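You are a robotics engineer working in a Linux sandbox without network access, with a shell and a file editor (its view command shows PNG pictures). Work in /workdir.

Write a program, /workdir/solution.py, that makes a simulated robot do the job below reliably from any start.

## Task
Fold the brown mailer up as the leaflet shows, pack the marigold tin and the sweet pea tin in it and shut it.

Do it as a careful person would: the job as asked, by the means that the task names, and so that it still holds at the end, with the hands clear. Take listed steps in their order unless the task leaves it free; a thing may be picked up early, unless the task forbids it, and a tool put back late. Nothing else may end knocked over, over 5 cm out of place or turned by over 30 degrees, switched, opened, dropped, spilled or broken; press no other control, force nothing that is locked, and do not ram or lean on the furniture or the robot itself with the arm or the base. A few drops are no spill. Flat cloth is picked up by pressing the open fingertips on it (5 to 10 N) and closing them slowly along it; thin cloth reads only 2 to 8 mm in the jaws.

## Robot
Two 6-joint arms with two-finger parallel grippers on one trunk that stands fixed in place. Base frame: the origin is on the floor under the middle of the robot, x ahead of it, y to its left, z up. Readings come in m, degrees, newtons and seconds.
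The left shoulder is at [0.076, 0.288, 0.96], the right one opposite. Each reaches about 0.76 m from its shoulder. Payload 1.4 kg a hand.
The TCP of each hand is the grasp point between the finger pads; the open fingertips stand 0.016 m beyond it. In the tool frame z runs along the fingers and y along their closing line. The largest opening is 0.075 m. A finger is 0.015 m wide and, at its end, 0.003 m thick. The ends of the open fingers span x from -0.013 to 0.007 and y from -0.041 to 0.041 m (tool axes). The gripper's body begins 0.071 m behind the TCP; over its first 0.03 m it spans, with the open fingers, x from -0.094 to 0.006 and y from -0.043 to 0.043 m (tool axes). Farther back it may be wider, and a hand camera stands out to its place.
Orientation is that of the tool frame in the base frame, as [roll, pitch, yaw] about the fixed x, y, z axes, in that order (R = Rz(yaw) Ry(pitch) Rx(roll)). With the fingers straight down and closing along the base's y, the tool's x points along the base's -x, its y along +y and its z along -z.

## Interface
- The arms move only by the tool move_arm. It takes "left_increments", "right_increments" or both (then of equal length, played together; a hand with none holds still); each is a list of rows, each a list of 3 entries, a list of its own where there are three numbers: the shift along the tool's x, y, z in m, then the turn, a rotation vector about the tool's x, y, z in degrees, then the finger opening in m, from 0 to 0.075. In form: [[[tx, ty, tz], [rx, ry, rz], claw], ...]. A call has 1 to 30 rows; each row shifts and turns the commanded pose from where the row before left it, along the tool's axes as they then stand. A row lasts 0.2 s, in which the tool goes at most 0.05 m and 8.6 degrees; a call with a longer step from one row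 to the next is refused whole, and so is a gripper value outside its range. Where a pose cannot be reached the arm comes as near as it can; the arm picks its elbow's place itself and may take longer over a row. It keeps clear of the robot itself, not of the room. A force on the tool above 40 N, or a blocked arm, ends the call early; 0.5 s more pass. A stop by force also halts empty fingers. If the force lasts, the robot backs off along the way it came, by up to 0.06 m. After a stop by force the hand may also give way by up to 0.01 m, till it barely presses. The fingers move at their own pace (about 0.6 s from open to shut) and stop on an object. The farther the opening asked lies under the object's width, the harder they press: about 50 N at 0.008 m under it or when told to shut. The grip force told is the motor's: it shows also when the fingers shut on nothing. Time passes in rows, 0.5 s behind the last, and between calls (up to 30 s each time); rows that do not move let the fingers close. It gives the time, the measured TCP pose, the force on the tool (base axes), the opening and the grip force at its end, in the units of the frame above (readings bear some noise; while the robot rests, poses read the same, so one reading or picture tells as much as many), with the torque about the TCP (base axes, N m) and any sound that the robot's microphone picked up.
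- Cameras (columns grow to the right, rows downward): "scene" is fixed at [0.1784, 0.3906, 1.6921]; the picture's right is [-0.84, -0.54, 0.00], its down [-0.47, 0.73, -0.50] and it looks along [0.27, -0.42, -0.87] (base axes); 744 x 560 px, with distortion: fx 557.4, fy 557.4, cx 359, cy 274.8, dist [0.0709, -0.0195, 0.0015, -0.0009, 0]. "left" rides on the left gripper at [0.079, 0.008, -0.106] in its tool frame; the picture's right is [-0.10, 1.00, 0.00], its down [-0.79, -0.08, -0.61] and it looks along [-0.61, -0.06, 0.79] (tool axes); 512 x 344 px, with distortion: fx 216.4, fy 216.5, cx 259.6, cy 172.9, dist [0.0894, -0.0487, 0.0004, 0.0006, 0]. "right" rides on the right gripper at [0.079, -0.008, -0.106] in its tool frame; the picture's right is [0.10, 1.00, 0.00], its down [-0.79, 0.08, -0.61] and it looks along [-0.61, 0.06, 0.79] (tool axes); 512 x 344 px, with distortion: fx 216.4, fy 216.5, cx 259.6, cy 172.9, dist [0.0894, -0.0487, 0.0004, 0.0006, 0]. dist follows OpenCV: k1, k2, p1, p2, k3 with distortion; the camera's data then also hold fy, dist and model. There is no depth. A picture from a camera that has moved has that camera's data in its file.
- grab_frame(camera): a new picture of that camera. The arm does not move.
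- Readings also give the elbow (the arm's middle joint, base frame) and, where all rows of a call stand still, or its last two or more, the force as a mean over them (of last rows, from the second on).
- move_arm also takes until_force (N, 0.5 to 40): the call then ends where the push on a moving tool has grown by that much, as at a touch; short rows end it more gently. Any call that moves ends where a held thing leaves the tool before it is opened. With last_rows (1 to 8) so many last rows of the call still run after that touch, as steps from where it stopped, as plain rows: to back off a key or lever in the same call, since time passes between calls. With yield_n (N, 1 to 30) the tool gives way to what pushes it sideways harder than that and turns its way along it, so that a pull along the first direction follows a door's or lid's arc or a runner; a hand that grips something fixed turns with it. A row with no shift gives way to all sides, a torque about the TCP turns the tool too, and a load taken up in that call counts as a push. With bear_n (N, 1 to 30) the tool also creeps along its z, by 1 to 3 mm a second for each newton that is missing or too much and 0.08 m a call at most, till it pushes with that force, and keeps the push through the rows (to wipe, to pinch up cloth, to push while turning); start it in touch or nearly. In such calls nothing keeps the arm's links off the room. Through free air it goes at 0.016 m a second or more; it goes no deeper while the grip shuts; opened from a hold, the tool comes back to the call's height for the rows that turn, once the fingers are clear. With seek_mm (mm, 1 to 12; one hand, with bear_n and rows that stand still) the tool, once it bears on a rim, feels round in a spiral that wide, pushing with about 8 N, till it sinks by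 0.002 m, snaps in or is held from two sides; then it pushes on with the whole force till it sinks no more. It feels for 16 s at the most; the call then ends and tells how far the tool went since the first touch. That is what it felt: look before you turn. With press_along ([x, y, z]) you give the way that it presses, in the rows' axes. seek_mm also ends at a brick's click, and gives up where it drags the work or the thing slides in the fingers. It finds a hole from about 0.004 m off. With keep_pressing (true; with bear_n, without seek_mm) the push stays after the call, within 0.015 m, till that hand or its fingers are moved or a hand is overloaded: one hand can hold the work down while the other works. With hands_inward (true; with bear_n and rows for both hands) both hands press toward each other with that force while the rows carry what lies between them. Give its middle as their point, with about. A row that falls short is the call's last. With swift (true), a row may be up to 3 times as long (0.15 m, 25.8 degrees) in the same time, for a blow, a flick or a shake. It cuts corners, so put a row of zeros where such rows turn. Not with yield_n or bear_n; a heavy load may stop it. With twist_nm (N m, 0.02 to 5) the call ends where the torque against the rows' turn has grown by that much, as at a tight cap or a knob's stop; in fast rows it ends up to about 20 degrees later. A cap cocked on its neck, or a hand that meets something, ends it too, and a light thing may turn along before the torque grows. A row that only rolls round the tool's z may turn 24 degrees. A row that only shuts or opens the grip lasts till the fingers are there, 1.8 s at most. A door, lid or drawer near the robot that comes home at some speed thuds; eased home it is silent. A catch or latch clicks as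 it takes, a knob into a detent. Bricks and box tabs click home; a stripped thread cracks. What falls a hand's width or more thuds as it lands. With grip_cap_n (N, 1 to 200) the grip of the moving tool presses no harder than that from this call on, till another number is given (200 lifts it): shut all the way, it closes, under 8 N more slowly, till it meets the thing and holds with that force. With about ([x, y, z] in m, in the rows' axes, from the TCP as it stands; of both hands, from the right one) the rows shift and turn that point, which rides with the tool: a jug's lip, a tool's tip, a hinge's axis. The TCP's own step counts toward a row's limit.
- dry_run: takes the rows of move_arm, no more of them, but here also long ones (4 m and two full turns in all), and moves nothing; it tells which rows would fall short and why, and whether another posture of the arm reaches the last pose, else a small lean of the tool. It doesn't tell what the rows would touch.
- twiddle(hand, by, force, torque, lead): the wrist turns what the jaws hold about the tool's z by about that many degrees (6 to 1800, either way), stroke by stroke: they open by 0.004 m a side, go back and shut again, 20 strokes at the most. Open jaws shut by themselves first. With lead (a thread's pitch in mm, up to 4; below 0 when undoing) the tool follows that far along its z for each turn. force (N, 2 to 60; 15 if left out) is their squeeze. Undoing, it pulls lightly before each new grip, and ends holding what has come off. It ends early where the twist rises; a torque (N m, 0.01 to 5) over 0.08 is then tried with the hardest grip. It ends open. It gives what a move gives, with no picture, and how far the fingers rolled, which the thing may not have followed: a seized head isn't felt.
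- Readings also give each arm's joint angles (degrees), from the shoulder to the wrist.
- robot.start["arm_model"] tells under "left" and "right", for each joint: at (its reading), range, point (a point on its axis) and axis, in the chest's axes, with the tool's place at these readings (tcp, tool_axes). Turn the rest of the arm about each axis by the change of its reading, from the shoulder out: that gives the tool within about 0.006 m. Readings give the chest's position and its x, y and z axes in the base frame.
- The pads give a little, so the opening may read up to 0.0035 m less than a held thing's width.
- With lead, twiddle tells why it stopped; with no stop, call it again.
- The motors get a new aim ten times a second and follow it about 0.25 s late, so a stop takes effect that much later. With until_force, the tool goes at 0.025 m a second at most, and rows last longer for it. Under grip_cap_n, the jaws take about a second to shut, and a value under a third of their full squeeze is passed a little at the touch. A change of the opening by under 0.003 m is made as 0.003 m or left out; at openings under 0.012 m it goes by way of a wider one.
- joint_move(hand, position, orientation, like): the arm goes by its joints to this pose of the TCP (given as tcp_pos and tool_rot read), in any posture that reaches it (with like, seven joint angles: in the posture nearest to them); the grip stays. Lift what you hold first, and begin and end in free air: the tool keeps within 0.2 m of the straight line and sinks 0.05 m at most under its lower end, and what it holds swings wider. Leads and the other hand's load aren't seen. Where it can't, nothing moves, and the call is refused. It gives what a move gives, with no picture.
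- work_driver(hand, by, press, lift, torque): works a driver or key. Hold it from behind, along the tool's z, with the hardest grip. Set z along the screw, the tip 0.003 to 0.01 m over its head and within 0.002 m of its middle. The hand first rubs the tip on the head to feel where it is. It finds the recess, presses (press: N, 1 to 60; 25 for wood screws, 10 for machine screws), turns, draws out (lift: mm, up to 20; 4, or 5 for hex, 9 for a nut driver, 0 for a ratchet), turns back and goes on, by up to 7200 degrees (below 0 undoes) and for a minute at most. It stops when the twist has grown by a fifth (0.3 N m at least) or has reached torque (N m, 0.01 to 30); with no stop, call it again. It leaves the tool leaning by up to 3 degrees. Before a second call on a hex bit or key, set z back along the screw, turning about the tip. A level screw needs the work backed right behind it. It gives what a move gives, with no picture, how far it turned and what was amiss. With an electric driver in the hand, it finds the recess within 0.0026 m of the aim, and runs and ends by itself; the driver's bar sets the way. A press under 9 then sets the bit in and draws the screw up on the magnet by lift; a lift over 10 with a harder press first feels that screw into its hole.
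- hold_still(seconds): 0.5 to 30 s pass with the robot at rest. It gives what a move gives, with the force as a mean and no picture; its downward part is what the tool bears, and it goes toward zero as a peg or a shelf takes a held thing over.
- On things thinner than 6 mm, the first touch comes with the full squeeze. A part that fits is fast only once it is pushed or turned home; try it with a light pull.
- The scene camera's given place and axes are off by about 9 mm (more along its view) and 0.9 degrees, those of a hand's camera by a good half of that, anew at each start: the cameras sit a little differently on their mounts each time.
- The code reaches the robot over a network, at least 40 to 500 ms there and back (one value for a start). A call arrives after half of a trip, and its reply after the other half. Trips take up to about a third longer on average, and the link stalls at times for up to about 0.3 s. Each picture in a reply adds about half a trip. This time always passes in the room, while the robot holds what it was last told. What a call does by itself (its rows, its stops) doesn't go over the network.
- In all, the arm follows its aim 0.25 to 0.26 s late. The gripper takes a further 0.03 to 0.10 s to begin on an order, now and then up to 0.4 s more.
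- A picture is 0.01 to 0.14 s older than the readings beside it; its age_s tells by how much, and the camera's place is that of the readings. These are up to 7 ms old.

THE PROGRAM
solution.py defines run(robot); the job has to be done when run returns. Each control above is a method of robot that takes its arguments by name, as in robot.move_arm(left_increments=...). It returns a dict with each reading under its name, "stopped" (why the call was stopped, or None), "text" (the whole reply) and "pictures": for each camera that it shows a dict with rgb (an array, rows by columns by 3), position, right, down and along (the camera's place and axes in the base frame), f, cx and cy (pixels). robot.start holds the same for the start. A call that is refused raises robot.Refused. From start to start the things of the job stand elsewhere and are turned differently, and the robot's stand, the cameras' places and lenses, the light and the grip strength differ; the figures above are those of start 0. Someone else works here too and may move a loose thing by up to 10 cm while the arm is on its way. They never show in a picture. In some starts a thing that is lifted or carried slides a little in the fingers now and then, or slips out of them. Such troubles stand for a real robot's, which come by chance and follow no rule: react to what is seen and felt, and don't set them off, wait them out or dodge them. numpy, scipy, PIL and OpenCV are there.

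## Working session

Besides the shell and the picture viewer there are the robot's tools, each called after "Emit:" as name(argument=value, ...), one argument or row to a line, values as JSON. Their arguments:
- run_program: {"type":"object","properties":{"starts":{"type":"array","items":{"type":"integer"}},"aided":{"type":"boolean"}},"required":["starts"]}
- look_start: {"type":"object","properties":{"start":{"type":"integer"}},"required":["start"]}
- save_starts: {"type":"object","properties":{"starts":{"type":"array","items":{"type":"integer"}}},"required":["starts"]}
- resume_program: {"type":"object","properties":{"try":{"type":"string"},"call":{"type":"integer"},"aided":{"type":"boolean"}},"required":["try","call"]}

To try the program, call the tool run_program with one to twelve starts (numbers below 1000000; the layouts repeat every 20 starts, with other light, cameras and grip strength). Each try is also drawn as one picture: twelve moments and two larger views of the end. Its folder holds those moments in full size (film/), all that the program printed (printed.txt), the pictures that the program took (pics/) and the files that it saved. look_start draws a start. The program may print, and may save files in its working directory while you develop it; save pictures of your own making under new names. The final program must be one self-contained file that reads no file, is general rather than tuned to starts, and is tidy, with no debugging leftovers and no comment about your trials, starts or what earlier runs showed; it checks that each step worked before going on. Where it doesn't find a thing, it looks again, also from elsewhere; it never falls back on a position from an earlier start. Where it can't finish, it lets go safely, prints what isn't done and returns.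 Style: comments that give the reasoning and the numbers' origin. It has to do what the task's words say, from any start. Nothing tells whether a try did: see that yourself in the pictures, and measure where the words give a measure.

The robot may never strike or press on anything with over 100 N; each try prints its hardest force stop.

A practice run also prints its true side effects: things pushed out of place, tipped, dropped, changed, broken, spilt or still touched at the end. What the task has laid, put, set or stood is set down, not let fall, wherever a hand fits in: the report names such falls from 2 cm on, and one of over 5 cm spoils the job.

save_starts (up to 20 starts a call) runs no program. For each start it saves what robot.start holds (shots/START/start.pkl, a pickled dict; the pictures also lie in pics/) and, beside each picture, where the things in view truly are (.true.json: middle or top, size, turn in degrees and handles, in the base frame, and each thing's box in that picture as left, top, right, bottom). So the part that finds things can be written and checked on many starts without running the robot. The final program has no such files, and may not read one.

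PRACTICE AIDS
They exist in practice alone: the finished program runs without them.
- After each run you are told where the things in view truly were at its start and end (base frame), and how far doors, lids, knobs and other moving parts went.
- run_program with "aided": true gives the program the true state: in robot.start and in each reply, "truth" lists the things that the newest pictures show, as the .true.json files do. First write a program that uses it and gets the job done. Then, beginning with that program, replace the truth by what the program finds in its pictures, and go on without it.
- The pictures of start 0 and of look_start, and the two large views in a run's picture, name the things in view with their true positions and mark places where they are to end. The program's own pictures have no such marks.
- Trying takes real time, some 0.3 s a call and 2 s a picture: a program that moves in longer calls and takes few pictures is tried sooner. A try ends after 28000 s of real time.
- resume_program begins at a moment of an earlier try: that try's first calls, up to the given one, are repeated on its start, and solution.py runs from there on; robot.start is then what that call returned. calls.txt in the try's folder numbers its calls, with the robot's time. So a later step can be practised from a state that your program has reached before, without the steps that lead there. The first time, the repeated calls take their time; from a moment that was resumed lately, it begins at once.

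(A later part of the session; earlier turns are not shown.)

```bash
cd /workdir/src; cat a_geom.py a_hand.py b_arm.py
```

```text
import re
from contextlib import suppress
from copy import copy
from functools import cache
from itertools import compress, product

import cv2
import numpy as np
from scipy.ndimage import map_coordinates
from scipy.optimize import least_squares
from scipy.spatial.distance import cdist
from scipy.spatial.transform import Rotation

# All lengths are in mm and all angles in degrees; the robot's metres are converted where they come in.
X, Y, Z = np.eye(3)


class Trouble(Exception):
    """A step did not work out."""


class NoWay(Trouble):
    """A move could not be planned; nothing has moved."""


def vec(*parts):
    return np.array(parts, float)


def unit(v):
    v = np.asarray(v, float)
    return v / np.linalg.norm(v)


def sin(angle):
    return np.sin(np.radians(angle))


def cos(angle):
    return np.cos(np.radians(angle))


def angle_of(x, y):
    return np.degrees(np.arctan2(y, x))


def turn(axis, angle):
    """Rotation matrix about a unit axis, or one for each of many angles."""
    x, y, z = axis
    cross, angle = np.array([[0, -z, y], [z, 0, -x], [-y, x, 0]]), np.asarray(angle)[..., None, None]
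    return np.eye(3) + sin(angle) * cross + (1 - cos(angle)) * (cross @ cross)


def from_rotvec(v):
    angle = np.linalg.norm(v)
    return turn(np.asarray(v) / angle, angle) if angle > 1e-12 else np.eye(3)


def to_rotvec(R):
    return Rotation.from_matrix(R).as_rotvec(degrees=True)


def pose(position, R=np.eye(3)):
    T = np.zeros(np.shape(R)[:-2] + (4, 4))
    T[..., :3, :3], T[..., :3, 3], T[..., 3, 3] = R, position, 1
    return T


def inverse(T):
    return pose(-T[:3, :3].T @ T[:3, 3], T[:3, :3].T)


def apply(T, points):
    return np.asarray(points, float) @ T[:3, :3].T + T[:3, 3]


def nudge(T, six):
    """The pose shifted and turned about its own origin, both along the outer axes."""
    return pose(T[:3, 3] + six[:3], from_rotvec(six[3:]) @ T[:3, :3])


def difference(A, B):
    """The nudge that takes pose A to pose B."""
    return np.r_[B[:3, 3] - A[:3, 3], to_rotvec(B[:3, :3] @ A[:3, :3].T)]


def pieces(A, B, step, swing):
    """Into how many pieces the way from A to B must be cut to keep within a step and a swing."""
    d = difference(A, B)
    return max(1, int(np.ceil(max(np.linalg.norm(d[:3]) / step, np.linalg.norm(d[3:]) / swing) - 1e-6)))


def raised(T, height):
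    return pose(T[:3, 3] + height * Z, T[:3, :3])


# The hand in the tool's frame, as blocks from corner to corner: body, motor with wrist, and camera on its stalk.
BLOCKS = np.array([[(-94, -43, -101), (7, 43, -71)], [(-80, -36, -205), (-8, 36, -101)],
                   [(0, -23, -122), (97, 23, -90)]], float)
HAND_CORNERS = np.array([corner for block in BLOCKS for corner in product(*block.T)] + [(0, 0, 16)])
# A finger flares out behind its tip: how far behind, how wide toward -x, and how thick.
FLARE = np.array([(0, 18, 33, 44, 57, 65), (6, 18, 32, 44, 65, 94), (2.3, 5, 9.5, 15, 25, 25)])
# Radii of balls round the wrist's motors and up the forearm to the elbow, where the robot keeps its arms well apart.
BALLS = vec(38, 38, 48, 55, 90, 118, 128)
SPHERE = np.array([unit(p) for p in product((-1, 0, 1), repeat=3) if any(p)])
BEAM = 135      # the robot keeps its hands ahead of this x, clear of the beam that carries the arms
BEAM_POINTS = np.array(list(product(np.linspace(-90, 165, 8), np.linspace(-450, 450, 22), (815, 885))))
FINGER = 2.3    # thickness of a fingertip
NOTCH = 3.2     # the jaws take no smaller step than 3 mm
WEDGE = 55      # the lowest tilt at which the hand's body still clears the table


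def jaws(out, tilt=0, lean=0, spin=0):
    """Tool axes for fingers that close along `out`, leant across that line and then tilted toward `out`."""
    upright = np.c_[np.cross(out, -Z), out, -Z] @ turn(Z, spin)
    return turn(np.cross(Z, out), tilt) @ turn(out, -lean) @ upright


def hand_clearance(T, gap, points):
    """About how far the points stay from the hand. Fingertips are placed more surely, and get 6 mm for free."""
    local = (points - T[:3, 3]) @ T[:3, :3]
    local = local[abs(local[:, 1]) < 80]
    blocks = np.maximum(BLOCKS[:, :1] - local, local - BLOCKS[:, 1:]).max(2)
    x, y, back = local[:, 0], abs(local[:, 1]) - gap / 2, 16 - local[:, 2]
    wide, thick = (np.interp(back, FLARE[0], part) for part in FLARE[1:])
    fingers = np.max([-back, back - 87, x - 7, 0.75 * (-x - wide), -y, 0.9 * (y - thick)], 0)
    fingers = np.where(fingers > 0, fingers + np.interp(back, (20, 60), (6, 0)), fingers - 3)
    return min(blocks.min(initial=37), fingers.min(initial=37))


def wrist_clearance(balls, points, table):
    """How far the points and the table stay from wrist and forearm."""
    nearest = np.linalg.norm(points[:, None] - balls, axis=2).min(0, initial=200)
    return (np.minimum(nearest, balls[:, 2] - table) - BALLS).min()


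def block_points(count):
    return [np.array(list(product(*np.linspace(low, high, count).T))) for low, high in BLOCKS]


@cache
def hand_points(gap, count=5):
    """Points all over the hand, `count` along each edge of its blocks."""
    return np.vstack(block_points(count) + [(x, side * (gap / 2 + thick), 16 - back) for side in (-1, 1)
                                            for back, wide, thick in FLARE.T
                                            for x in np.linspace(7, -wide, 2 + int(wide * count / 75))])


def arm_points(T, gap, balls):
    return np.vstack([apply(T, hand_points(gap))] + [middle + radius * SPHERE for middle, radius in zip(balls, BALLS)])


def hand_parts(gap):
    """The hand as convex parts, each given by points on it: body, motor, fingers and, last, the camera."""
    body, motor, camera = block_points(5)
    flare = np.vstack([FLARE.T, FLARE.T[-1] + 22 * X])
    fingers = [np.array([(x, side * (gap / 2 + y), 17 - back) for back, wide, thick in flare[k:k + 2]
                         for x in (8, -wide - 2) for y in (-1.5, thick + 2)]) for side in (-1, 1) for k in range(6)]
    return [body * [1, 1.1, 1], motor, *fingers, camera]


JOINTS = [0, 1, 3, 4, 5, 6]     # the third of the seven readings is a dummy without range


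class Chain:
    """An arm's kinematics, from the model that the robot hands over."""

    def __init__(self, start, hand):
        model = start["arm_model"][hand]
        chest = pose(1000 * np.array(start["chest position"]), np.array(start["chest axes"]).T)
        self.home = np.array(model["at"])[JOINTS]
        self.limits = np.array(model["range"])[JOINTS] + [4, -4]      # the robot stops some degrees short
        self.points = apply(chest, 1000 * np.array(model["point"])[JOINTS])
        self.axes = np.array([unit(chest[:3, :3] @ a) for a in np.array(model["axis"])[JOINTS]])
        axes = Rotation.from_matrix(chest[:3, :3] @ np.array(model["tool_axes"]).T).as_matrix()
        self.tool = pose(apply(chest, 1000 * np.array(model["tcp"])), axes)
        T, points, axes = self.links(vec(0, 0, 0, 0, 90, 0))      # the arm stretched straight up
        self.upright = np.array(points)
        self.sense = axes[0][2]         # the left arm counts its first, fifth and sixth joint the other way round
        self.wrist = apply(inverse(T), vec(*self.upright[5, :2], self.upright[4, 2]))

    def links(self, q):
        """The tool's pose, and a point and the direction of each joint's axis."""
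        R, p, points, axes = np.eye(3), np.zeros(3), [], []
        for point, axis, angle in zip(self.points, self.axes, np.moveaxis(q - self.home, -1, 0)):
            points.append(R @ point + p)
            axes.append(R @ axis)
            R = R @ turn(axis, angle)
            p = points[-1] - R @ point
        return pose(p, R) @ self.tool, points, axes

    def forward(self, q):
        return self.links(q)[0]

    def jacobian(self, q):
        """The tool's pose, and its shift (mm) and turn (degrees) per degree of each joint."""
        T, points, axes = self.links(q)
        return T, np.vstack([np.radians(np.cross(axes, T[:3, 3] - points)).T, np.transpose(axes)])

    def rough(self, poses):
        """Joint angles for many poses at once, in closed form, and how many degrees the elbow is from straight."""
        foot, shoulder, elbow, forearm, wrist = self.upright[:5]
        R = poses[..., :3, :3]
        x, y, z = np.moveaxis(poses[..., :3, 3] + R @ self.wrist - vec(*foot[:2], shoulder[2]), -1, 0)
        heading = angle_of(x, y)
        across = R[..., 1, :] * cos(heading)[..., None] - R[..., 0, :] * sin(heading)[..., None]
        pitch = angle_of(R[..., 2, 2], R[..., 0, 2] * cos(heading) + R[..., 1, 2] * sin(heading)) % 360
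        out = np.hypot(x, y) - (shoulder - foot)[0] - (wrist - forearm)[2] * sin(pitch)
        up = z - (wrist - forearm)[2] * cos(pitch)
        a, b = np.linalg.norm(elbow - shoulder), np.linalg.norm(forearm - elbow)
        stretch = (out ** 2 + up ** 2 - a * a - b * b) / (2 * a * b)
        bend = np.degrees(np.arccos(np.clip(stretch, -1, 1)))
        q2 = angle_of(up, out) - angle_of(a + b * cos(bend), b * sin(bend))
        q3 = bend - angle_of((forearm - elbow)[2], (forearm - elbow)[0])
        side, roll = -np.degrees(np.arcsin(np.clip(across[..., 2], -1, 1))), angle_of(across[..., 1], across[..., 0])
        q = np.stack([self.sense * heading, q2, q3, pitch - q2 - q3, 90 + self.sense * side, self.sense * roll], -1)
        return q, bend - 100 * np.maximum(stretch - 1, 0)

    def balls(self, poses):
        """Middles of the balls round wrist and forearm. The wrist's motors stand out in the arm's plane, not the hand's."""
        wrist = poses[..., :3, 3] + poses[..., :3, :3] @ self.wrist
        ahead = (wrist - self.upright[0]) * [1, 1, 0]
        ahead /= np.linalg.norm(ahead, axis=-1, keepdims=True)
        pitch = angle_of(poses[..., 2, 2], (poses[..., :3, 2] * ahead).sum(-1))[..., None]
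        along, outward = sin(pitch) * ahead + cos(pitch) * Z, sin(pitch) * Z - cos(pitch) * ahead
        foot, shoulder, top = self.upright[:3]
        lift = self.rough(poses)[0][..., 1:2]
        elbow = vec(*foot[:2], shoulder[2]) + (shoulder - foot)[0] * ahead + (top - shoulder)[2] * (sin(lift) * ahead + cos(lift) * Z)
        forearm = np.linspace(wrist - 74 * along, elbow, 5)
        return np.stack([wrist + 45 * outward, wrist + 78 * outward, *forearm], -2)

    def solve(self, goal, q, limits=(-360, 360)):
        """Joint angles for a pose, and by how much they miss it (a degree counts as 3 mm)."""
        weight = vec(1, 1, 1, 3, 3, 3)
        for _ in range(50):
            T, J = self.jacobian(q)
            miss = difference(T, goal) * weight
            if np.linalg.norm(miss) < 0.02:
                break
            J = J * weight[:, None]
            step = np.linalg.solve(J.T @ J + 0.005 * np.eye(6), J.T @ miss)
            q = np.clip(q + step * min(1, 20 / abs(step).max()), *limits)
        return q, np.linalg.norm(miss)


class Arm:
    """One arm, moved by where its fingers truly are.

    Each joint is a spring behind a dead band of friction. So the command leads every joint by that
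    dead band in the way it has to go, and further by the wind-up that a wanted push takes.
    """

    STIFFNESS = np.radians(vec(80, 80, 80, 10, 10, 10))     # N m per degree: read torque over lag

    def __init__(self, robot, hand):
        self.robot, self.hand = robot, hand
        self.chain = Chain(robot.start, hand)
        self.offset = np.zeros(6)       # true joint angles less the read ones
        self.clicks, self.partner = 0, None
        self.read(robot.start)
        self.take_command(self.told)
        self.unsure = True
        self.lead = {way: way * vec(0.2, 0.7, 0.5, 0.3, 0.35, 0.4) for way in (-1, 1)}
        self.opening = 75.0
        self.extra = 0.0
        self.load = np.zeros((0, 3))    # points of a carried thing, in the tool's frame
        self.mount = self.given_mount = inverse(self.told) @ camera_pose(robot.start["pictures"][hand])

    def read(self, reply):
        get = lambda name: np.array(reply[f"{self.hand}_{name}"], float)
        told = pose(1000 * get("tcp_pos"), Rotation.from_euler("xyz", get("tool_rot"), degrees=True).as_matrix())
        self.q = self.chain.solve(told, get("joint angles")[JOINTS])[0]      # finer than the joints' readings
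        self.told = told
        self.clicks += str(reply.get("heard")).count("click")
        self.force, self.torque = get("wrist_force"), get("torque")
        self.gap, self.grip = 1000 * float(get("opening")), float(get("grasp_force"))

    def pose(self):
        return self.chain.forward(self.q + self.offset)

    def goal(self):
        return self.chain.forward(self.aim + self.offset)

    def joints_for(self, T, near):
        q, miss = self.chain.solve(T, near + self.offset, self.chain.limits.T + self.offset)
        return q - self.offset, miss

    def slack(self, poses):
        """Degrees that the tightest joint has to spare at each pose; nearness to the robot's beam counts alike."""
        q, bend = self.chain.rough(poses)
        q = q - self.offset
        slack = np.minimum(np.minimum(q - self.chain.limits[:, 0], self.chain.limits[:, 1] - q).min(1), (bend - 20) / 2)
        rearmost = lambda poses: (poses[:, 0, :3] @ HAND_CORNERS.T).min(1) + poses[:, 0, 3]
        near = (slack > -10) & (rearmost(poses) < BEAM + 60)
        slack[near] = np.minimum(slack[near], (rearmost(self.chain.forward(q[near])) - BEAM) / 2)   # it guards the read pose
        return slack

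    def parts(self, with_camera):
        """The arm as convex parts, as they hide things in a picture."""
        T, joints, _ = self.chain.links(self.q + self.offset)
        spine = np.vstack([np.linspace(a, b, 8) for a, b in zip(joints[:4], joints[1:5])])
        links = [np.vstack([a + 52 * SPHERE, b + 52 * SPHERE]) for a, b in zip(spine, spine[1:])]
        return links + [apply(T, part) for part in hand_parts(self.gap)[:None if with_camera else -1]]

    def balls_in(self, frame, T):
        return apply(inverse(frame), self.chain.balls(frame @ T))

    def command_for(self, q, push):
        lead = np.where(self.way > 0, self.lead[1], self.lead[-1]) * abs(self.way)
        J = self.chain.jacobian(q)[1]
        torque = np.degrees(J[:3].T) @ push[:3] / 1000 + J[3:].T @ push[3:]
        return self.chain.forward(q + lead + torque / self.STIFFNESS)

    def move(self, path, opening=None, force=(0, 0, 0), at=16 * Z, step=30, swing=7, free=False, **options):
        """Follows poses in rows of at most `step` and `swing`; `opening` and `force` may be given per pose."""
        path = [path] if isinstance(path, np.ndarray) else path
        openings = np.broadcast_to(self.opening if opening is None else opening, len(path))
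        forces = np.broadcast_to(force, (len(path), 3))
        orders, last, before = [], self.goal(), self.q
        for T, gap, force in zip(path, openings, forces):
            push = np.r_[force, np.cross(T[:3, :3] @ at, force) / 1000]
            count = max(pieces(last, T, step, swing), int(np.linalg.norm(push - self.push) / 3))
            for k in range(1, count + 1):
                q, miss = self.joints_for(nudge(last, difference(last, T) * k / count), self.aim)
                if miss > 2:
                    raise Trouble(f"the {self.hand} arm cannot reach its place")
                self.way = np.where(abs(q - self.aim) > 0.03, np.sign(q - self.aim), self.way)
                self.aim = q
                between = float(self.opening + (gap - self.opening) * k / count)
                orders.append((self.command_for(q, self.push + (push - self.push) * k / count), between))
            last, self.opening, self.push = T, float(gap), push
        self.send(orders, options, min(45, 1.3 * step))
        if free:
            self.learn(before)

    def posture(self, T):
        q, miss = self.joints_for(T, self.chain.rough(T)[0] - self.offset)
        if miss > 1:
            raise Trouble(f"the {self.hand} arm cannot reach its place")
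        return q

    def between(self, first, last):
        """Poses along a move by the joints, which stay within their ranges on the way."""
        count = int(abs(last - first).max() / 4) + 1
        return [self.chain.forward(self.offset + q) for q in np.linspace(first, last, count + 1)[1:]]

    def travel(self, T, opening=None):
        self.move(self.between(self.aim, self.posture(T)), opening, step=45, swing=8, free=True)

    def send(self, orders, options, step=45):
        """Plays (command, opening) pairs as rows, within the 50 mm and 8.6 degrees that a row may have."""
        for _ in range(len(orders) // 10 + 5):
            orders = [(nudge(a, difference(a, b) * k / count), gap)
                      for a, (b, gap) in zip([self.command] + [T for T, _ in orders], orders)
                      for count in [pieces(a, b, step, 8)] for k in range(1, count + 1)]
            rows = []
            for T, gap in orders[:30]:
                row, self.command = inverse(self.command) @ T, T
                rows.append([(row[:3, 3] / 1000).tolist(), to_rotvec(row[:3, :3]).tolist(), gap / 1000])
            reply = self.robot.move_arm(**{f"{self.hand}_increments": rows}, **options)
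            self.read(reply)
            halt = reply["stopped"] or next((text for key, text in reply.items() if "out of reach" in key), None)
            # Card that gives way between the fingers is reported as a lost thing; that is no reason to stop.
            lost = re.search(r"row (\d+).*left the tool", halt or "")
            if reply["stopped"]:
                self.partner.recover(reply)
            if halt:
                self.command, self.unsure = self.told, True
                if not lost:
                    break
            orders = orders[int(lost[1]) - 1 if lost else 30:]
            if not orders:
                return
        self.take_command(self.command)
        raise Trouble(f"the {self.hand} arm stopped: {halt}")

    def recover(self, reply):
        """A stop of the other arm also sets this one's command to where it is, which ends a push; so push anew."""
        self.read(reply)
        wanted, self.command, self.unsure = self.command, self.told, True
        if self.push.any():
            self.send([(wanted, self.opening)], {}, 15)
        else:
            self.take_command(self.told)

    def take_command(self, T):
        self.command, self.aim = T, self.chain.solve(T, self.q)[0]
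        self.way, self.push = np.zeros(6), np.zeros(6)

    def make_sure(self):
        """A stop leaves the command only roughly known; a move by the joints, in free air, sets it exactly."""
        if self.unsure:
            T = self.chain.forward(self.aim)
            angles = Rotation.from_matrix(T[:3, :3]).as_euler("xyz", degrees=True)
            self.read(self.robot.joint_move(hand=self.hand, position=(T[:3, 3] / 1000).tolist(),
                                            orientation=angles.tolist(), like=np.insert(self.aim, 2, 0).tolist()))
            self.take_command(T)
            self.unsure = False

    def learn(self, before):
        """After a move through free air, what a joint trails its command by is its dead band."""
        lag = self.chain.solve(self.command, self.q)[0] - self.q
        for k in np.nonzero((self.q - before) * self.way > 0.1)[0]:
            self.adapt(k, 0.6 * (lag[k] - self.lead[int(self.way[k])][k]))

    def adapt(self, joint, change):
        """Friction and sag account for 1.2 degrees at most; more would mean that the hand has met something."""
        lead = self.lead[int(self.way[joint])]
        lead[joint] = np.clip(lead[joint] + change, -1.2, 1.2)

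    def settle(self, tolerance=0.8):
        """In free air, leads the joints that are still off the rest of their way."""
        for _ in range(4):
            miss = difference(self.pose(), self.goal())
            if np.linalg.norm(miss[:3]) < tolerance and np.linalg.norm(miss[3:]) < tolerance / 2:
                return
            off = self.aim - self.q
            self.way = np.where(abs(off) > 0.04, np.sign(off), 0)
            self.send([(self.command_for(self.aim, self.push), self.opening)], {})
            for k in np.nonzero(self.way)[0]:
                self.adapt(k, 0.8 * (self.aim[k] - self.q[k]))
```

```bash
cd /workdir/src; cat c_model.py d_cam.py d_fit.py e_flat.py
```

```text
TABLE = 740.0       # height of the table top
CARD = 1.6          # thickness of the card
TIN_RADIUS, TIN_HEIGHT, BOARD = 26.5, 26.0, 11.0     # the tins, and the thickness of the board under them


def placed(x, y, yaw):
    return pose(vec(x, y, TABLE), turn(Z, yaw))


def placement(T):
    return vec(T[0, 3], T[1, 3], angle_of(T[0, 0], T[1, 0]))


def mirrored(outline):
    return [(-u, v) for u, v in outline[::-1]]


def blank_panels():
    """Name -> (parent, a point of the crease, the crease's axis, outline), all in the flat blank.

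    The box's frame has u along the long side (to the right, seen from the front), v from the front
    toward the lid and w up; its origin is on the table under the middle of the floor.
    """
    notch = [(11 * cos(a), -105.4 + 11 * sin(a)) for a in range(180, -1, -36)]
    tuck = [(73.6, 209.8), (73.4, 238), (68.6, 250.5), (57, 257.4)]
    panels = {
        "floor": (None, None, None, [(-85.7, -53.5), (85.7, -53.5), (85.7, 53.5), (-85.7, 53.5)]),
        "front": ("floor", (0, -53.5), -X, [(83.4, -105.4), (83.4, -53.5), (-83.4, -53.5), (-83.4, -105.4)] + notch),
        "back": ("floor", (0, 53.5), X, [(-83.4, 53.5), (83.4, 53.5), (83.4, 105.4), (-83.4, 105.4)]),
        "lid": ("back", (0, 105.4), X, [(-78, 105.4), (78, 105.4), (78, 209.8), (-78, 209.8)]),
        "tuck": ("lid", (0, 209.8), X, tuck + mirrored(tuck)),
    }
    ear = [(83.4, 55.3), (132.8, 55.3), (132.8, 88.3), (109.6, 102), (83.4, 104.4)]
    inner = [(142.7, 51.3), (193.3, 48.4), (193.3, 38.5), (195.1, 36.5), (195.1, 20), (193.3, 18)]
    right = {
        "back ear": ("back", 83.4, ear),
        "front ear": ("front", 83.4, [(u, -v) for u, v in ear[::-1]]),
        "outer": ("floor", 85.7, [(85.7, -54.2), (137.8, -54.2), (137.8, 54.2), (85.7, 54.2)]),
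        "top": ("{} outer", 137.8, [(137.8, -53), (142.7, -52), (142.7, 52), (137.8, 53)]),
        "inner": ("{} top", 142.7, [(u, -v) for u, v in inner] + inner[::-1]),
        "wing": ("lid", 78, [(78, 108), (85, 110), (95, 115.5), (107.3, 128.3), (121.7, 152.5), (121.7, 190.7), (78, 206.2)]),
    }
    for side, sign in (("right", 1), ("left", -1)):
        for name, (parent, u, outline) in right.items():
            panels[f"{side} {name}"] = (parent.format(side), (sign * u, 0), -sign * Y,
                                        outline if sign > 0 else mirrored(outline))
    return panels


PANELS = blank_panels()


def panel_poses(angles):
    """Where each panel's part of the flat blank is taken by these fold angles (missing ones are flat)."""
    poses = {}
    for name, (parent, point, axis, _) in PANELS.items():
        if parent is None:
            poses[name] = np.eye(4)
        else:
            R, p = turn(axis, angles.get(name, 0)), vec(*point, CARD / 2)
            poses[name] = poses[parent] @ pose(p - R @ p, R)
    return poses


def corners(name):
    outline = np.array(PANELS[name][3], float)
    return np.c_[outline, np.full(len(outline), CARD / 2)]


def along_rim(name, pitch):
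    rim = corners(name)
    return np.vstack([np.linspace(a, b, int(np.linalg.norm(b - a) / pitch) + 1, endpoint=False)
                      for a, b in zip(rim, np.roll(rim, -1, 0))])


def all_over(name):
    rim = corners(name)[:, :2].astype(np.float32)
    inside = [(u, v, CARD / 2) for u, v in product(*(np.arange(min(c) + 4, max(c), 9) for c in rim.T))
              if cv2.pointPolygonTest(rim, (float(u), float(v)), False) > 0]
    return np.vstack([along_rim(name, 6), np.reshape(inside, (-1, 3))])


RIMS = {name: along_rim(name, 18) for name in PANELS}
GRIDS = {name: all_over(name) for name in PANELS}


def card_points(angles, points=GRIDS):
    return np.vstack([apply(T, points[name]) for name, T in panel_poses(angles).items()])


def on_panel(name, angles, u, v, off=0):
    """A point `off` the panel's outer face, and the way in which a push there folds it."""
    T = panel_poses(angles)[name]
    return apply(T, (u, v, -off)), T[:3, 2]


def camera_pose(picture):
    axes = np.c_[picture["right"], picture["down"], picture["along"]]
    return pose(1000 * np.array(picture["position"]), Rotation.from_matrix(axes).as_matrix())


def project(picture, camera, points):
    local = (np.asarray(points, float) - camera[:3, 3]) @ camera[:3, :3]
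    depth = np.maximum(local[..., 2], 1)
    x, y = local[..., 0] / depth, local[..., 1] / depth
    k1, k2, p1, p2, k3 = picture["dist"]
    r2 = np.minimum(x * x + y * y, 2.2)       # beyond the picture's corners the polynomial would fold back
    radial = 1 + r2 * (k1 + r2 * (k2 + r2 * k3))
    xd = x * radial + 2 * p1 * x * y + p2 * (r2 + 2 * x * x)
    yd = y * radial + p1 * (r2 + 2 * y * y) + 2 * p2 * x * y
    return np.stack([picture["f"] * xd + picture["cx"], picture["fy"] * yd + picture["cy"]], -1)


def read_at(image, pixels):
    """The image's values between its pixels, and 0 outside it."""
    flat = pixels.reshape(-1, 2).astype(np.float32)
    rows = np.resize(flat, (len(flat) // 4096 + 1, min(len(flat), 4096) or 1, 2))      # remap wants a picture's shape
    return cv2.remap(image, rows, None, cv2.INTER_LINEAR).ravel()[:len(flat)].reshape(pixels.shape[:-1])


def grid(xs, ys, z):
    return np.stack(np.broadcast_arrays(np.asarray(xs, float)[:, None], ys, z), -1)


class View:
    """A picture and its camera's pose. Colours are logarithms of ratios, which shadow and exposure leave alone,
    and count from the grey table's (the `cast`). Card is then 0.4 to 0.9 warmer than the table."""

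    def __init__(self, picture, camera, doubt, robot_parts, cast=None):
        self.picture, self.camera, self.doubt = picture, camera, np.repeat(doubt, 3)
        red, green, blue = np.log(cv2.GaussianBlur(picture["rgb"].astype(np.float32), (0, 0), 0.6) + 8).transpose(2, 0, 1)
        self.light = (red + green + blue) / 3
        covered = self.cover(robot_parts)
        spots = self.pixels(grid(np.arange(230, 520, 6), np.arange(-300, 500, 6), TABLE))
        spots = spots[read_at(1 - covered.astype(np.float32), spots) > 0.99]
        light, warmth, redness = (read_at(image, spots) for image in (self.light, red - blue, red - green))
        if cast is None:
            bright = light > np.median(light) - 0.3
            grey = bright & (abs(warmth - np.percentile(warmth[bright], 20)) < 0.1)
            cast = np.median(warmth[grey]), np.median(redness[grey])
        self.cast, self.warmth, self.redness = cast, red - blue - cast[0], red - green - cast[1]
        grey = abs(warmth - cast[0]) < 0.1
        table = np.percentile(light[grey], 70) if grey.sum() > 200 else np.percentile(self.light, 90)
        self.light -= table
        brown = (self.warmth > 0.3) & (self.light > -2)
        # Card only gets warmer than 0.7 in deep shade. The robot's dark parts are wider than a line of shadow.
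        garish = (self.warmth > 0.55 - 0.55 * self.light) & (self.warmth > 0.75) | (abs(self.redness - 0.42 * self.warmth) > 0.2)
        odd = cv2.morphologyEx((garish | ~brown & (self.light < -0.75)).astype(np.uint8), cv2.MORPH_OPEN, np.ones((5, 5)))
        self.known = 1 - cv2.dilate((odd | covered & ~brown).astype(np.float32), np.ones((3, 3)))
        self.card = np.clip(self.warmth / 0.21 - 1, -1, 1) * self.known     # 1 on card, -1 off it, 0 where one can't tell
        self.evidence = self.card

    def pixels(self, points):
        return project(self.picture, self.camera, points)

    def discount(self, bare):
        """Floor, wood and print may look like card, so its colour only counts in front of the bare table."""
        picture, (height, width) = self.picture, self.light.shape
        matrix = np.array([[picture["f"], 0, picture["cx"]], [0, picture["fy"], picture["cy"]], Z])
        pixels = grid(np.arange(1.5, height, 4), np.arange(1.5, width, 4), 0)[..., 1::-1]
        flat = cv2.undistortPoints(pixels.reshape(-1, 1, 2).copy(), matrix, np.array(picture["dist"]))[:, 0]
        rays = np.c_[flat, np.ones(len(flat))] @ self.camera[:3, :3].T
        spots = self.camera[:3, 3] + rays * (TABLE - self.camera[2, 3]) / np.minimum(rays[:, 2:], -1e-3)
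        self.evidence = np.minimum(self.card, cv2.resize(bare(spots).reshape(pixels.shape[:2]).astype(np.float32), (width, height)))

    def cover(self, parts):
        """The pixels that these convex things cover, each given by points on it."""
        mask = np.zeros(self.light.shape, np.uint8)
        for points in parts:
            points = points[(points - self.camera[:3, 3]) @ self.camera[:3, 2] > 12]
            if len(points) > 2:
                cv2.fillConvexPoly(mask, cv2.convexHull(np.clip(self.pixels(points), -3000, 3000).astype(np.int32)), 1)
        return mask > 0
NAMES = list(PANELS)
HINGES = NAMES[1:]
LABEL_CORNER = vec(-200, -110)


def panel_labels():
    """A map of the flat blank, 2 pixels to the mm, with each panel's number; -1 is no card."""
    labels = np.full((750, 800), -1, np.int32)
    for k, name in enumerate(NAMES):
        cv2.fillPoly(labels, [np.round(2 * (corners(name)[:, :2] - LABEL_CORNER)).astype(np.int32)], k)
    return labels


LABELS = panel_labels()


def label_at(points):
    u, v = np.moveaxis(np.round(2 * (np.clip(points[..., :2], LABEL_CORNER, (199, 264)) - LABEL_CORNER)).astype(int), -1, 0)
    return LABELS[v, u]


def descends(name, hinge):
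    return name is not None and (name == hinge or descends(PANELS[name][0], hinge))


def edge_samples(pitch=4):
    """Points along all edges, creases counted once: the panel, the point, the way out, and the panel next to it."""
    samples = []
    for k, name in enumerate(NAMES):
        rim = corners(name)
        sense = np.sign(np.cross(rim, np.roll(rim, -1, 0))[:, 2].sum())
        for a, b in zip(rim, np.roll(rim, -1, 0)):
            count, out = round(np.linalg.norm(b - a) / pitch), sense * np.cross(unit(b - a), Z)
            for point in a + np.outer((np.arange(count) + 0.5) / max(count, 1), b - a):
                beside = label_at(point + 2.5 * out)
                if beside < 0 or PANELS[NAMES[beside]][0] != name:
                    samples.append((k, point, out, beside))
    return map(np.array, zip(*samples))


EDGE_PANEL, EDGE_POINT, EDGE_OUT, EDGE_BESIDE = edge_samples()
MOVED_BY = np.array([[descends(name, hinge) for hinge in HINGES] for name in NAMES])[EDGE_PANEL]


class Shape:
    """The box in one state, in the base frame."""

    def __init__(self, box, angles):
        self.box, self.angles = box, angles
        self.poses = box @ np.array(list(panel_poses(angles).values()))
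        level = self.poses[:, :3, 2] @ self.poses[:, :3, 2].T > cos(20)
        self.used = (EDGE_BESIDE < 0) | ~level[EDGE_PANEL, EDGE_BESIDE]       # a flat crease or slit hardly shows
        T = self.poses[EDGE_PANEL[self.used]]
        self.points = (T[:, :3, :3] @ EDGE_POINT[self.used, :, None])[..., 0] + T[:, :3, 3]
        self.out, self.normal = (T[:, :3, :3] @ EDGE_OUT[self.used, :, None])[..., 0], T[:, :3, 2]

    def hits(self, eye, points):
        """For each panel and each ray from the eye: how far behind the ray's point it meets the panel, else nan."""
        R, origin = self.poses[:, :3, :3], self.poses[:, None, :3, 3]
        start, rays = (eye - origin) @ R, (points - eye) @ R
        reach = (CARD / 2 - start[..., 2]) / np.where(rays[..., 2] == 0, 1e-9, rays[..., 2])
        met = (reach > 0) & (label_at(start + reach[..., None] * rays) == np.arange(len(R))[:, None])
        return np.where(met, (reach - 1) * np.linalg.norm(points - eye, axis=1), np.nan)

    def edges(self, view, reach):
        """Looks across each visible edge, up to `reach` pixels either way, for where the picture has it.

        Returns which samples these are, their pixels per mm across the edge (as a vector in the base frame),
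        how many pixels further out the edge is seen, and how clearly, from 0 to 1.
        """
        eye = view.camera[:3, 3]
        at = view.pixels(self.points)
        seen = np.nonzero((read_at(view.known, at) > 0.5) & ((self.points - eye) @ view.camera[:3, 2] > 40))[0]
        seen = seen[~(self.hits(eye, self.points[seen]) < -1.2).any(0)]
        points, at, out = self.points[seen], at[seen], self.out[seen]
        rate = np.stack([view.pixels(points + 0.1 * axis) - at for axis in (X, Y, Z)], -1) / 0.1
        along = (rate @ np.cross(out, self.normal[seen])[..., None])[..., 0]
        across = along[:, ::-1] * [1, -1] / (np.linalg.norm(along, axis=1, keepdims=True) + 1e-9)
        slope = (across[:, None] @ rate)[:, 0]
        sense = np.where((slope * out).sum(1) < 0, -1, 1)[:, None]
        across, slope = across * sense, slope * sense
        at = at + across * CARD / 2 * abs((slope * self.normal[seen]).sum(1, keepdims=True))
        beyond = points + 3 * slope / (slope ** 2).sum(1, keepdims=True)
        inner = ~np.isnan(self.hits(eye, beyond)).all(0)      # there is more card behind, so only its shade differs
        steps = np.arange(-reach - 2, reach + 2.1, 0.5)
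        lines = at[:, None] + steps[:, None] * across[:, None]
        card, light, known = (read_at(image, lines) for image in (view.card, view.light, view.known))
        drop = np.where(inner[:, None], abs(light[:, 1:-5] - light[:, 5:-1]) / 0.22 * (np.minimum(card[:, :-6], card[:, 6:]) > 0),
                        (card[:, :-6] - card[:, 6:]) / 1.3) * (np.minimum(known[:, :-6], known[:, 6:]) > 0.9)
        peaks = (drop[:, 1:-1] >= drop[:, :-2]) & (drop[:, 1:-1] >= drop[:, 2:])
        offsets = steps[4:-4]
        clear = np.clip(drop[:, 1:-1], 0, 1) * peaks * (1 - 0.5 * (offsets / reach) ** 2)
        k, rows = clear.argmax(1), np.arange(len(seen))
        a, b, c = (drop[rows, k + i] for i in range(3))
        finer = np.clip(0.25 * (c - a) / np.maximum(2 * b - a - c, 1e-6), -0.25, 0.25)
        size = np.minimum(np.linalg.norm(along, axis=1) * 4 / 2.5, 1)      # samples under 2.5 pixels apart tell less
        judged = known[:, [len(steps) // 2 - 4, len(steps) // 2 + 4]].min(1) > 0.5
        # Shades differ all over the card, so an inner edge is only told from its neighbours at close range.
        return seen, slope, offsets[k] + finer, clear[rows, k], size * judged * np.where(inner, 0.6 * (reach < 7), 1)

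    def outline(self, view):
        """The pixels that the box covers."""
        mask = np.zeros(view.light.shape, np.uint8)
        for T, rim in zip(self.poses, RIMS.values()):
            points = apply(T, rim)
            points = points[(points - view.camera[:3, 3]) @ view.camera[:3, 2] > 15]
            if len(points) > 2:
                cv2.fillPoly(mask, [np.round(4 * np.clip(view.pixels(points), -3000, 3000)).astype(np.int32)], 1, shift=2)
        return mask

    def score(self, views, reach=3):
        """How well the views bear this state out: card under its outline, and edges where it has them."""
        total = 0
        for view in views:
            clear, weight = self.edges(view, reach)[3:]
            total += (weight * (clear - 0.4)).sum() + cv2.sumElems(view.evidence * self.outline(view))[0] / 25
        return total

    def rates(self, seen, slope):
        """Pixels across each edge per unit of the box's x, y and yaw and of each fold angle."""
        points = self.points[seen]
        pivots = np.array([self.box[:3, 3]] + [apply(T, (*PANELS[name][1], CARD / 2)) for name, T in zip(HINGES, self.poses[1:])])
        axes = np.array([Z] + [T[:3, :3] @ PANELS[name][2] for name, T in zip(HINGES, self.poses[1:])])
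        turns = np.radians((np.cross(axes, points[:, None] - pivots) * slope[:, None]).sum(2))
        return np.c_[slope[:, :2], turns[:, 0], turns[:, 1:] * MOVED_BY[self.used][seen]]


def fit(shape, views, doubt, reaches=(8, 5, 3, 2, 2)):
    """Draws the model's edges onto the pictures' by least squares, and lets each camera give by its own doubt.

    `doubt` says how far x, y, yaw and each fold angle may be off. Returns the new shape, the covariance of all
    that was fitted, and the views with their cameras set right.
    """
    views, count = [copy(view) for view in views], len(doubt)
    cameras, place = [view.camera for view in views], placement(shape.box)
    first = np.array([shape.angles.get(name, 0) for name in HINGES])
    prior = np.concatenate([doubt] + [view.doubt for view in views]) ** -2.0
    change = np.zeros(len(prior))
    for reach in reaches:
        normal, pull = np.diag(prior), -prior * change
        for k, view in enumerate(views):
            seen, slope, miss, clear, weight = shape.edges(view, reach)
            rates = np.zeros((len(seen), len(prior)))
            rates[:, :count] = shape.rates(seen, slope)
            rates[:, count + 6 * k:][:, :6] = -np.c_[slope, np.radians(np.cross(shape.points[seen] - view.camera[:3, 3], slope))]
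            # Neighbouring samples err alike, so each counts as good to 1.5 pixels only.
            weight = weight * np.clip(2 * clear - 0.3, 0, 1) / (1 + (2.5 * miss / reach) ** 2) / 1.5 ** 2
            normal, pull = normal + rates.T @ (weight[:, None] * rates), pull + rates.T @ (weight * miss)
        change += np.linalg.solve(normal, pull)
        shape = Shape(placed(*place + change[:3]), dict(zip(HINGES, first + change[3:count])))
        for view, camera, six in zip(views, cameras, change[count:].reshape(-1, 6)):
            view.camera = nudge(camera, six)
    return shape, np.linalg.inv(normal), views


def search(views, image, points, place, spans, steps, signs=1):
    """Tries a pattern of points all round a place. Returns where the images that `image` draws from the views
    are highest at the points (lowest, where the sign is negative), and the sum of each view's mean there."""
    xs, ys, yaws = (at + np.arange(-span, span + 0.1, step) for at, span, step in zip(place, spans, steps))
    images, spots = [image(view) for view in views], grid(xs, ys, TABLE)[:, :, None]
    shares = np.array([sum((read_at(image, view.pixels(spots + points @ turn(Z, yaw).T)) * signs).mean(2)
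                           for view, image in zip(views, images)) for yaw in yaws])
    yaw, x, y = np.unravel_index(shares.argmax(), shares.shape)
    return vec(xs[x], ys[y], yaws[yaw]), shares.max()


def fingertip_marks(gap):
    """The fingertips' corners that stand highest in the hand camera's picture, in the tool's frame."""
    return np.array([[6.2, side * (gap / 2 + 1.2), 16] for side in (-1, 1)])


def find_fingertip(picture, near):
    """The top of the dark finger that reaches up to about this pixel, or None."""
    grey = picture["rgb"].astype(np.float32).mean(2)
    x, y = np.round(near).astype(int)
    patch = cv2.resize(grey[y - 16:y + 26, x - 16:x + 16], None, fx=4, fy=4, interpolation=cv2.INTER_CUBIC)
    dark, light = np.percentile(patch[-24:], 12), np.median(patch[:24])
    labels = cv2.connectedComponents((patch < (dark + light) / 2).astype(np.uint8))[1]
    if light < 1.4 * dark or not labels[-1].any():
        return None
    finger = labels == np.bincount(labels[-1][labels[-1] > 0]).argmax()
    top = np.argmax(finger.sum(1) >= 6)
    if top == 0:
        return None
    return vec(x - 16 + (np.nonzero(finger[top:top + 6])[1].mean() + 0.5) / 4 - 0.5, y - 16 + top / 4 - 0.5)


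def calibrate(shots, touches, box):
    """Fits the arms' joint offsets, camera mounts and finger lengths, and returns the flat blank's place.

    A shot is (arm, joints, camera as seen in the blank's frame, its information, fingertips' marks and pixels, picture),
    a touch is (arm, joints, the tool's point that was on the card).
    """
    arms = list(dict.fromkeys(shot[0] for shot in shots))
    spread = np.tile([1.5, 1.5, 1.5, 2.5, 2.5, 2.5, 4, 4, 4, 0.7, 0.7, 0.7, 2], len(arms))     # by the robot's data sheet

    def misses(x):
        for arm, own in zip(arms, x[3:].reshape(-1, 13)):
            arm.offset, arm.mount, arm.extra = own[:6], nudge(arm.given_mount, own[6:12]), own[12]
        out = [x[3:] / spread]
        for arm, q, camera, weights, marks, pixels, picture in shots:
            out.append(weights @ difference(arm.chain.forward(q + arm.offset) @ arm.mount, placed(*x[:3]) @ camera))
            out.append((project(picture, arm.mount, marks) - pixels).ravel() / 1.5)
        for arm, q, point in touches:
            out.append([(apply(arm.chain.forward(q + arm.offset), point + arm.extra * Z)[2] - TABLE - CARD) / 0.3])
        return np.concatenate(out)

    first = [placement(box)] + [np.r_[arm.offset, difference(arm.given_mount, arm.mount), arm.extra] for arm in arms]
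    best = least_squares(misses, np.concatenate(first), loss="soft_l1", f_scale=2).x
    misses(best)
    return placed(*best[:3])
```

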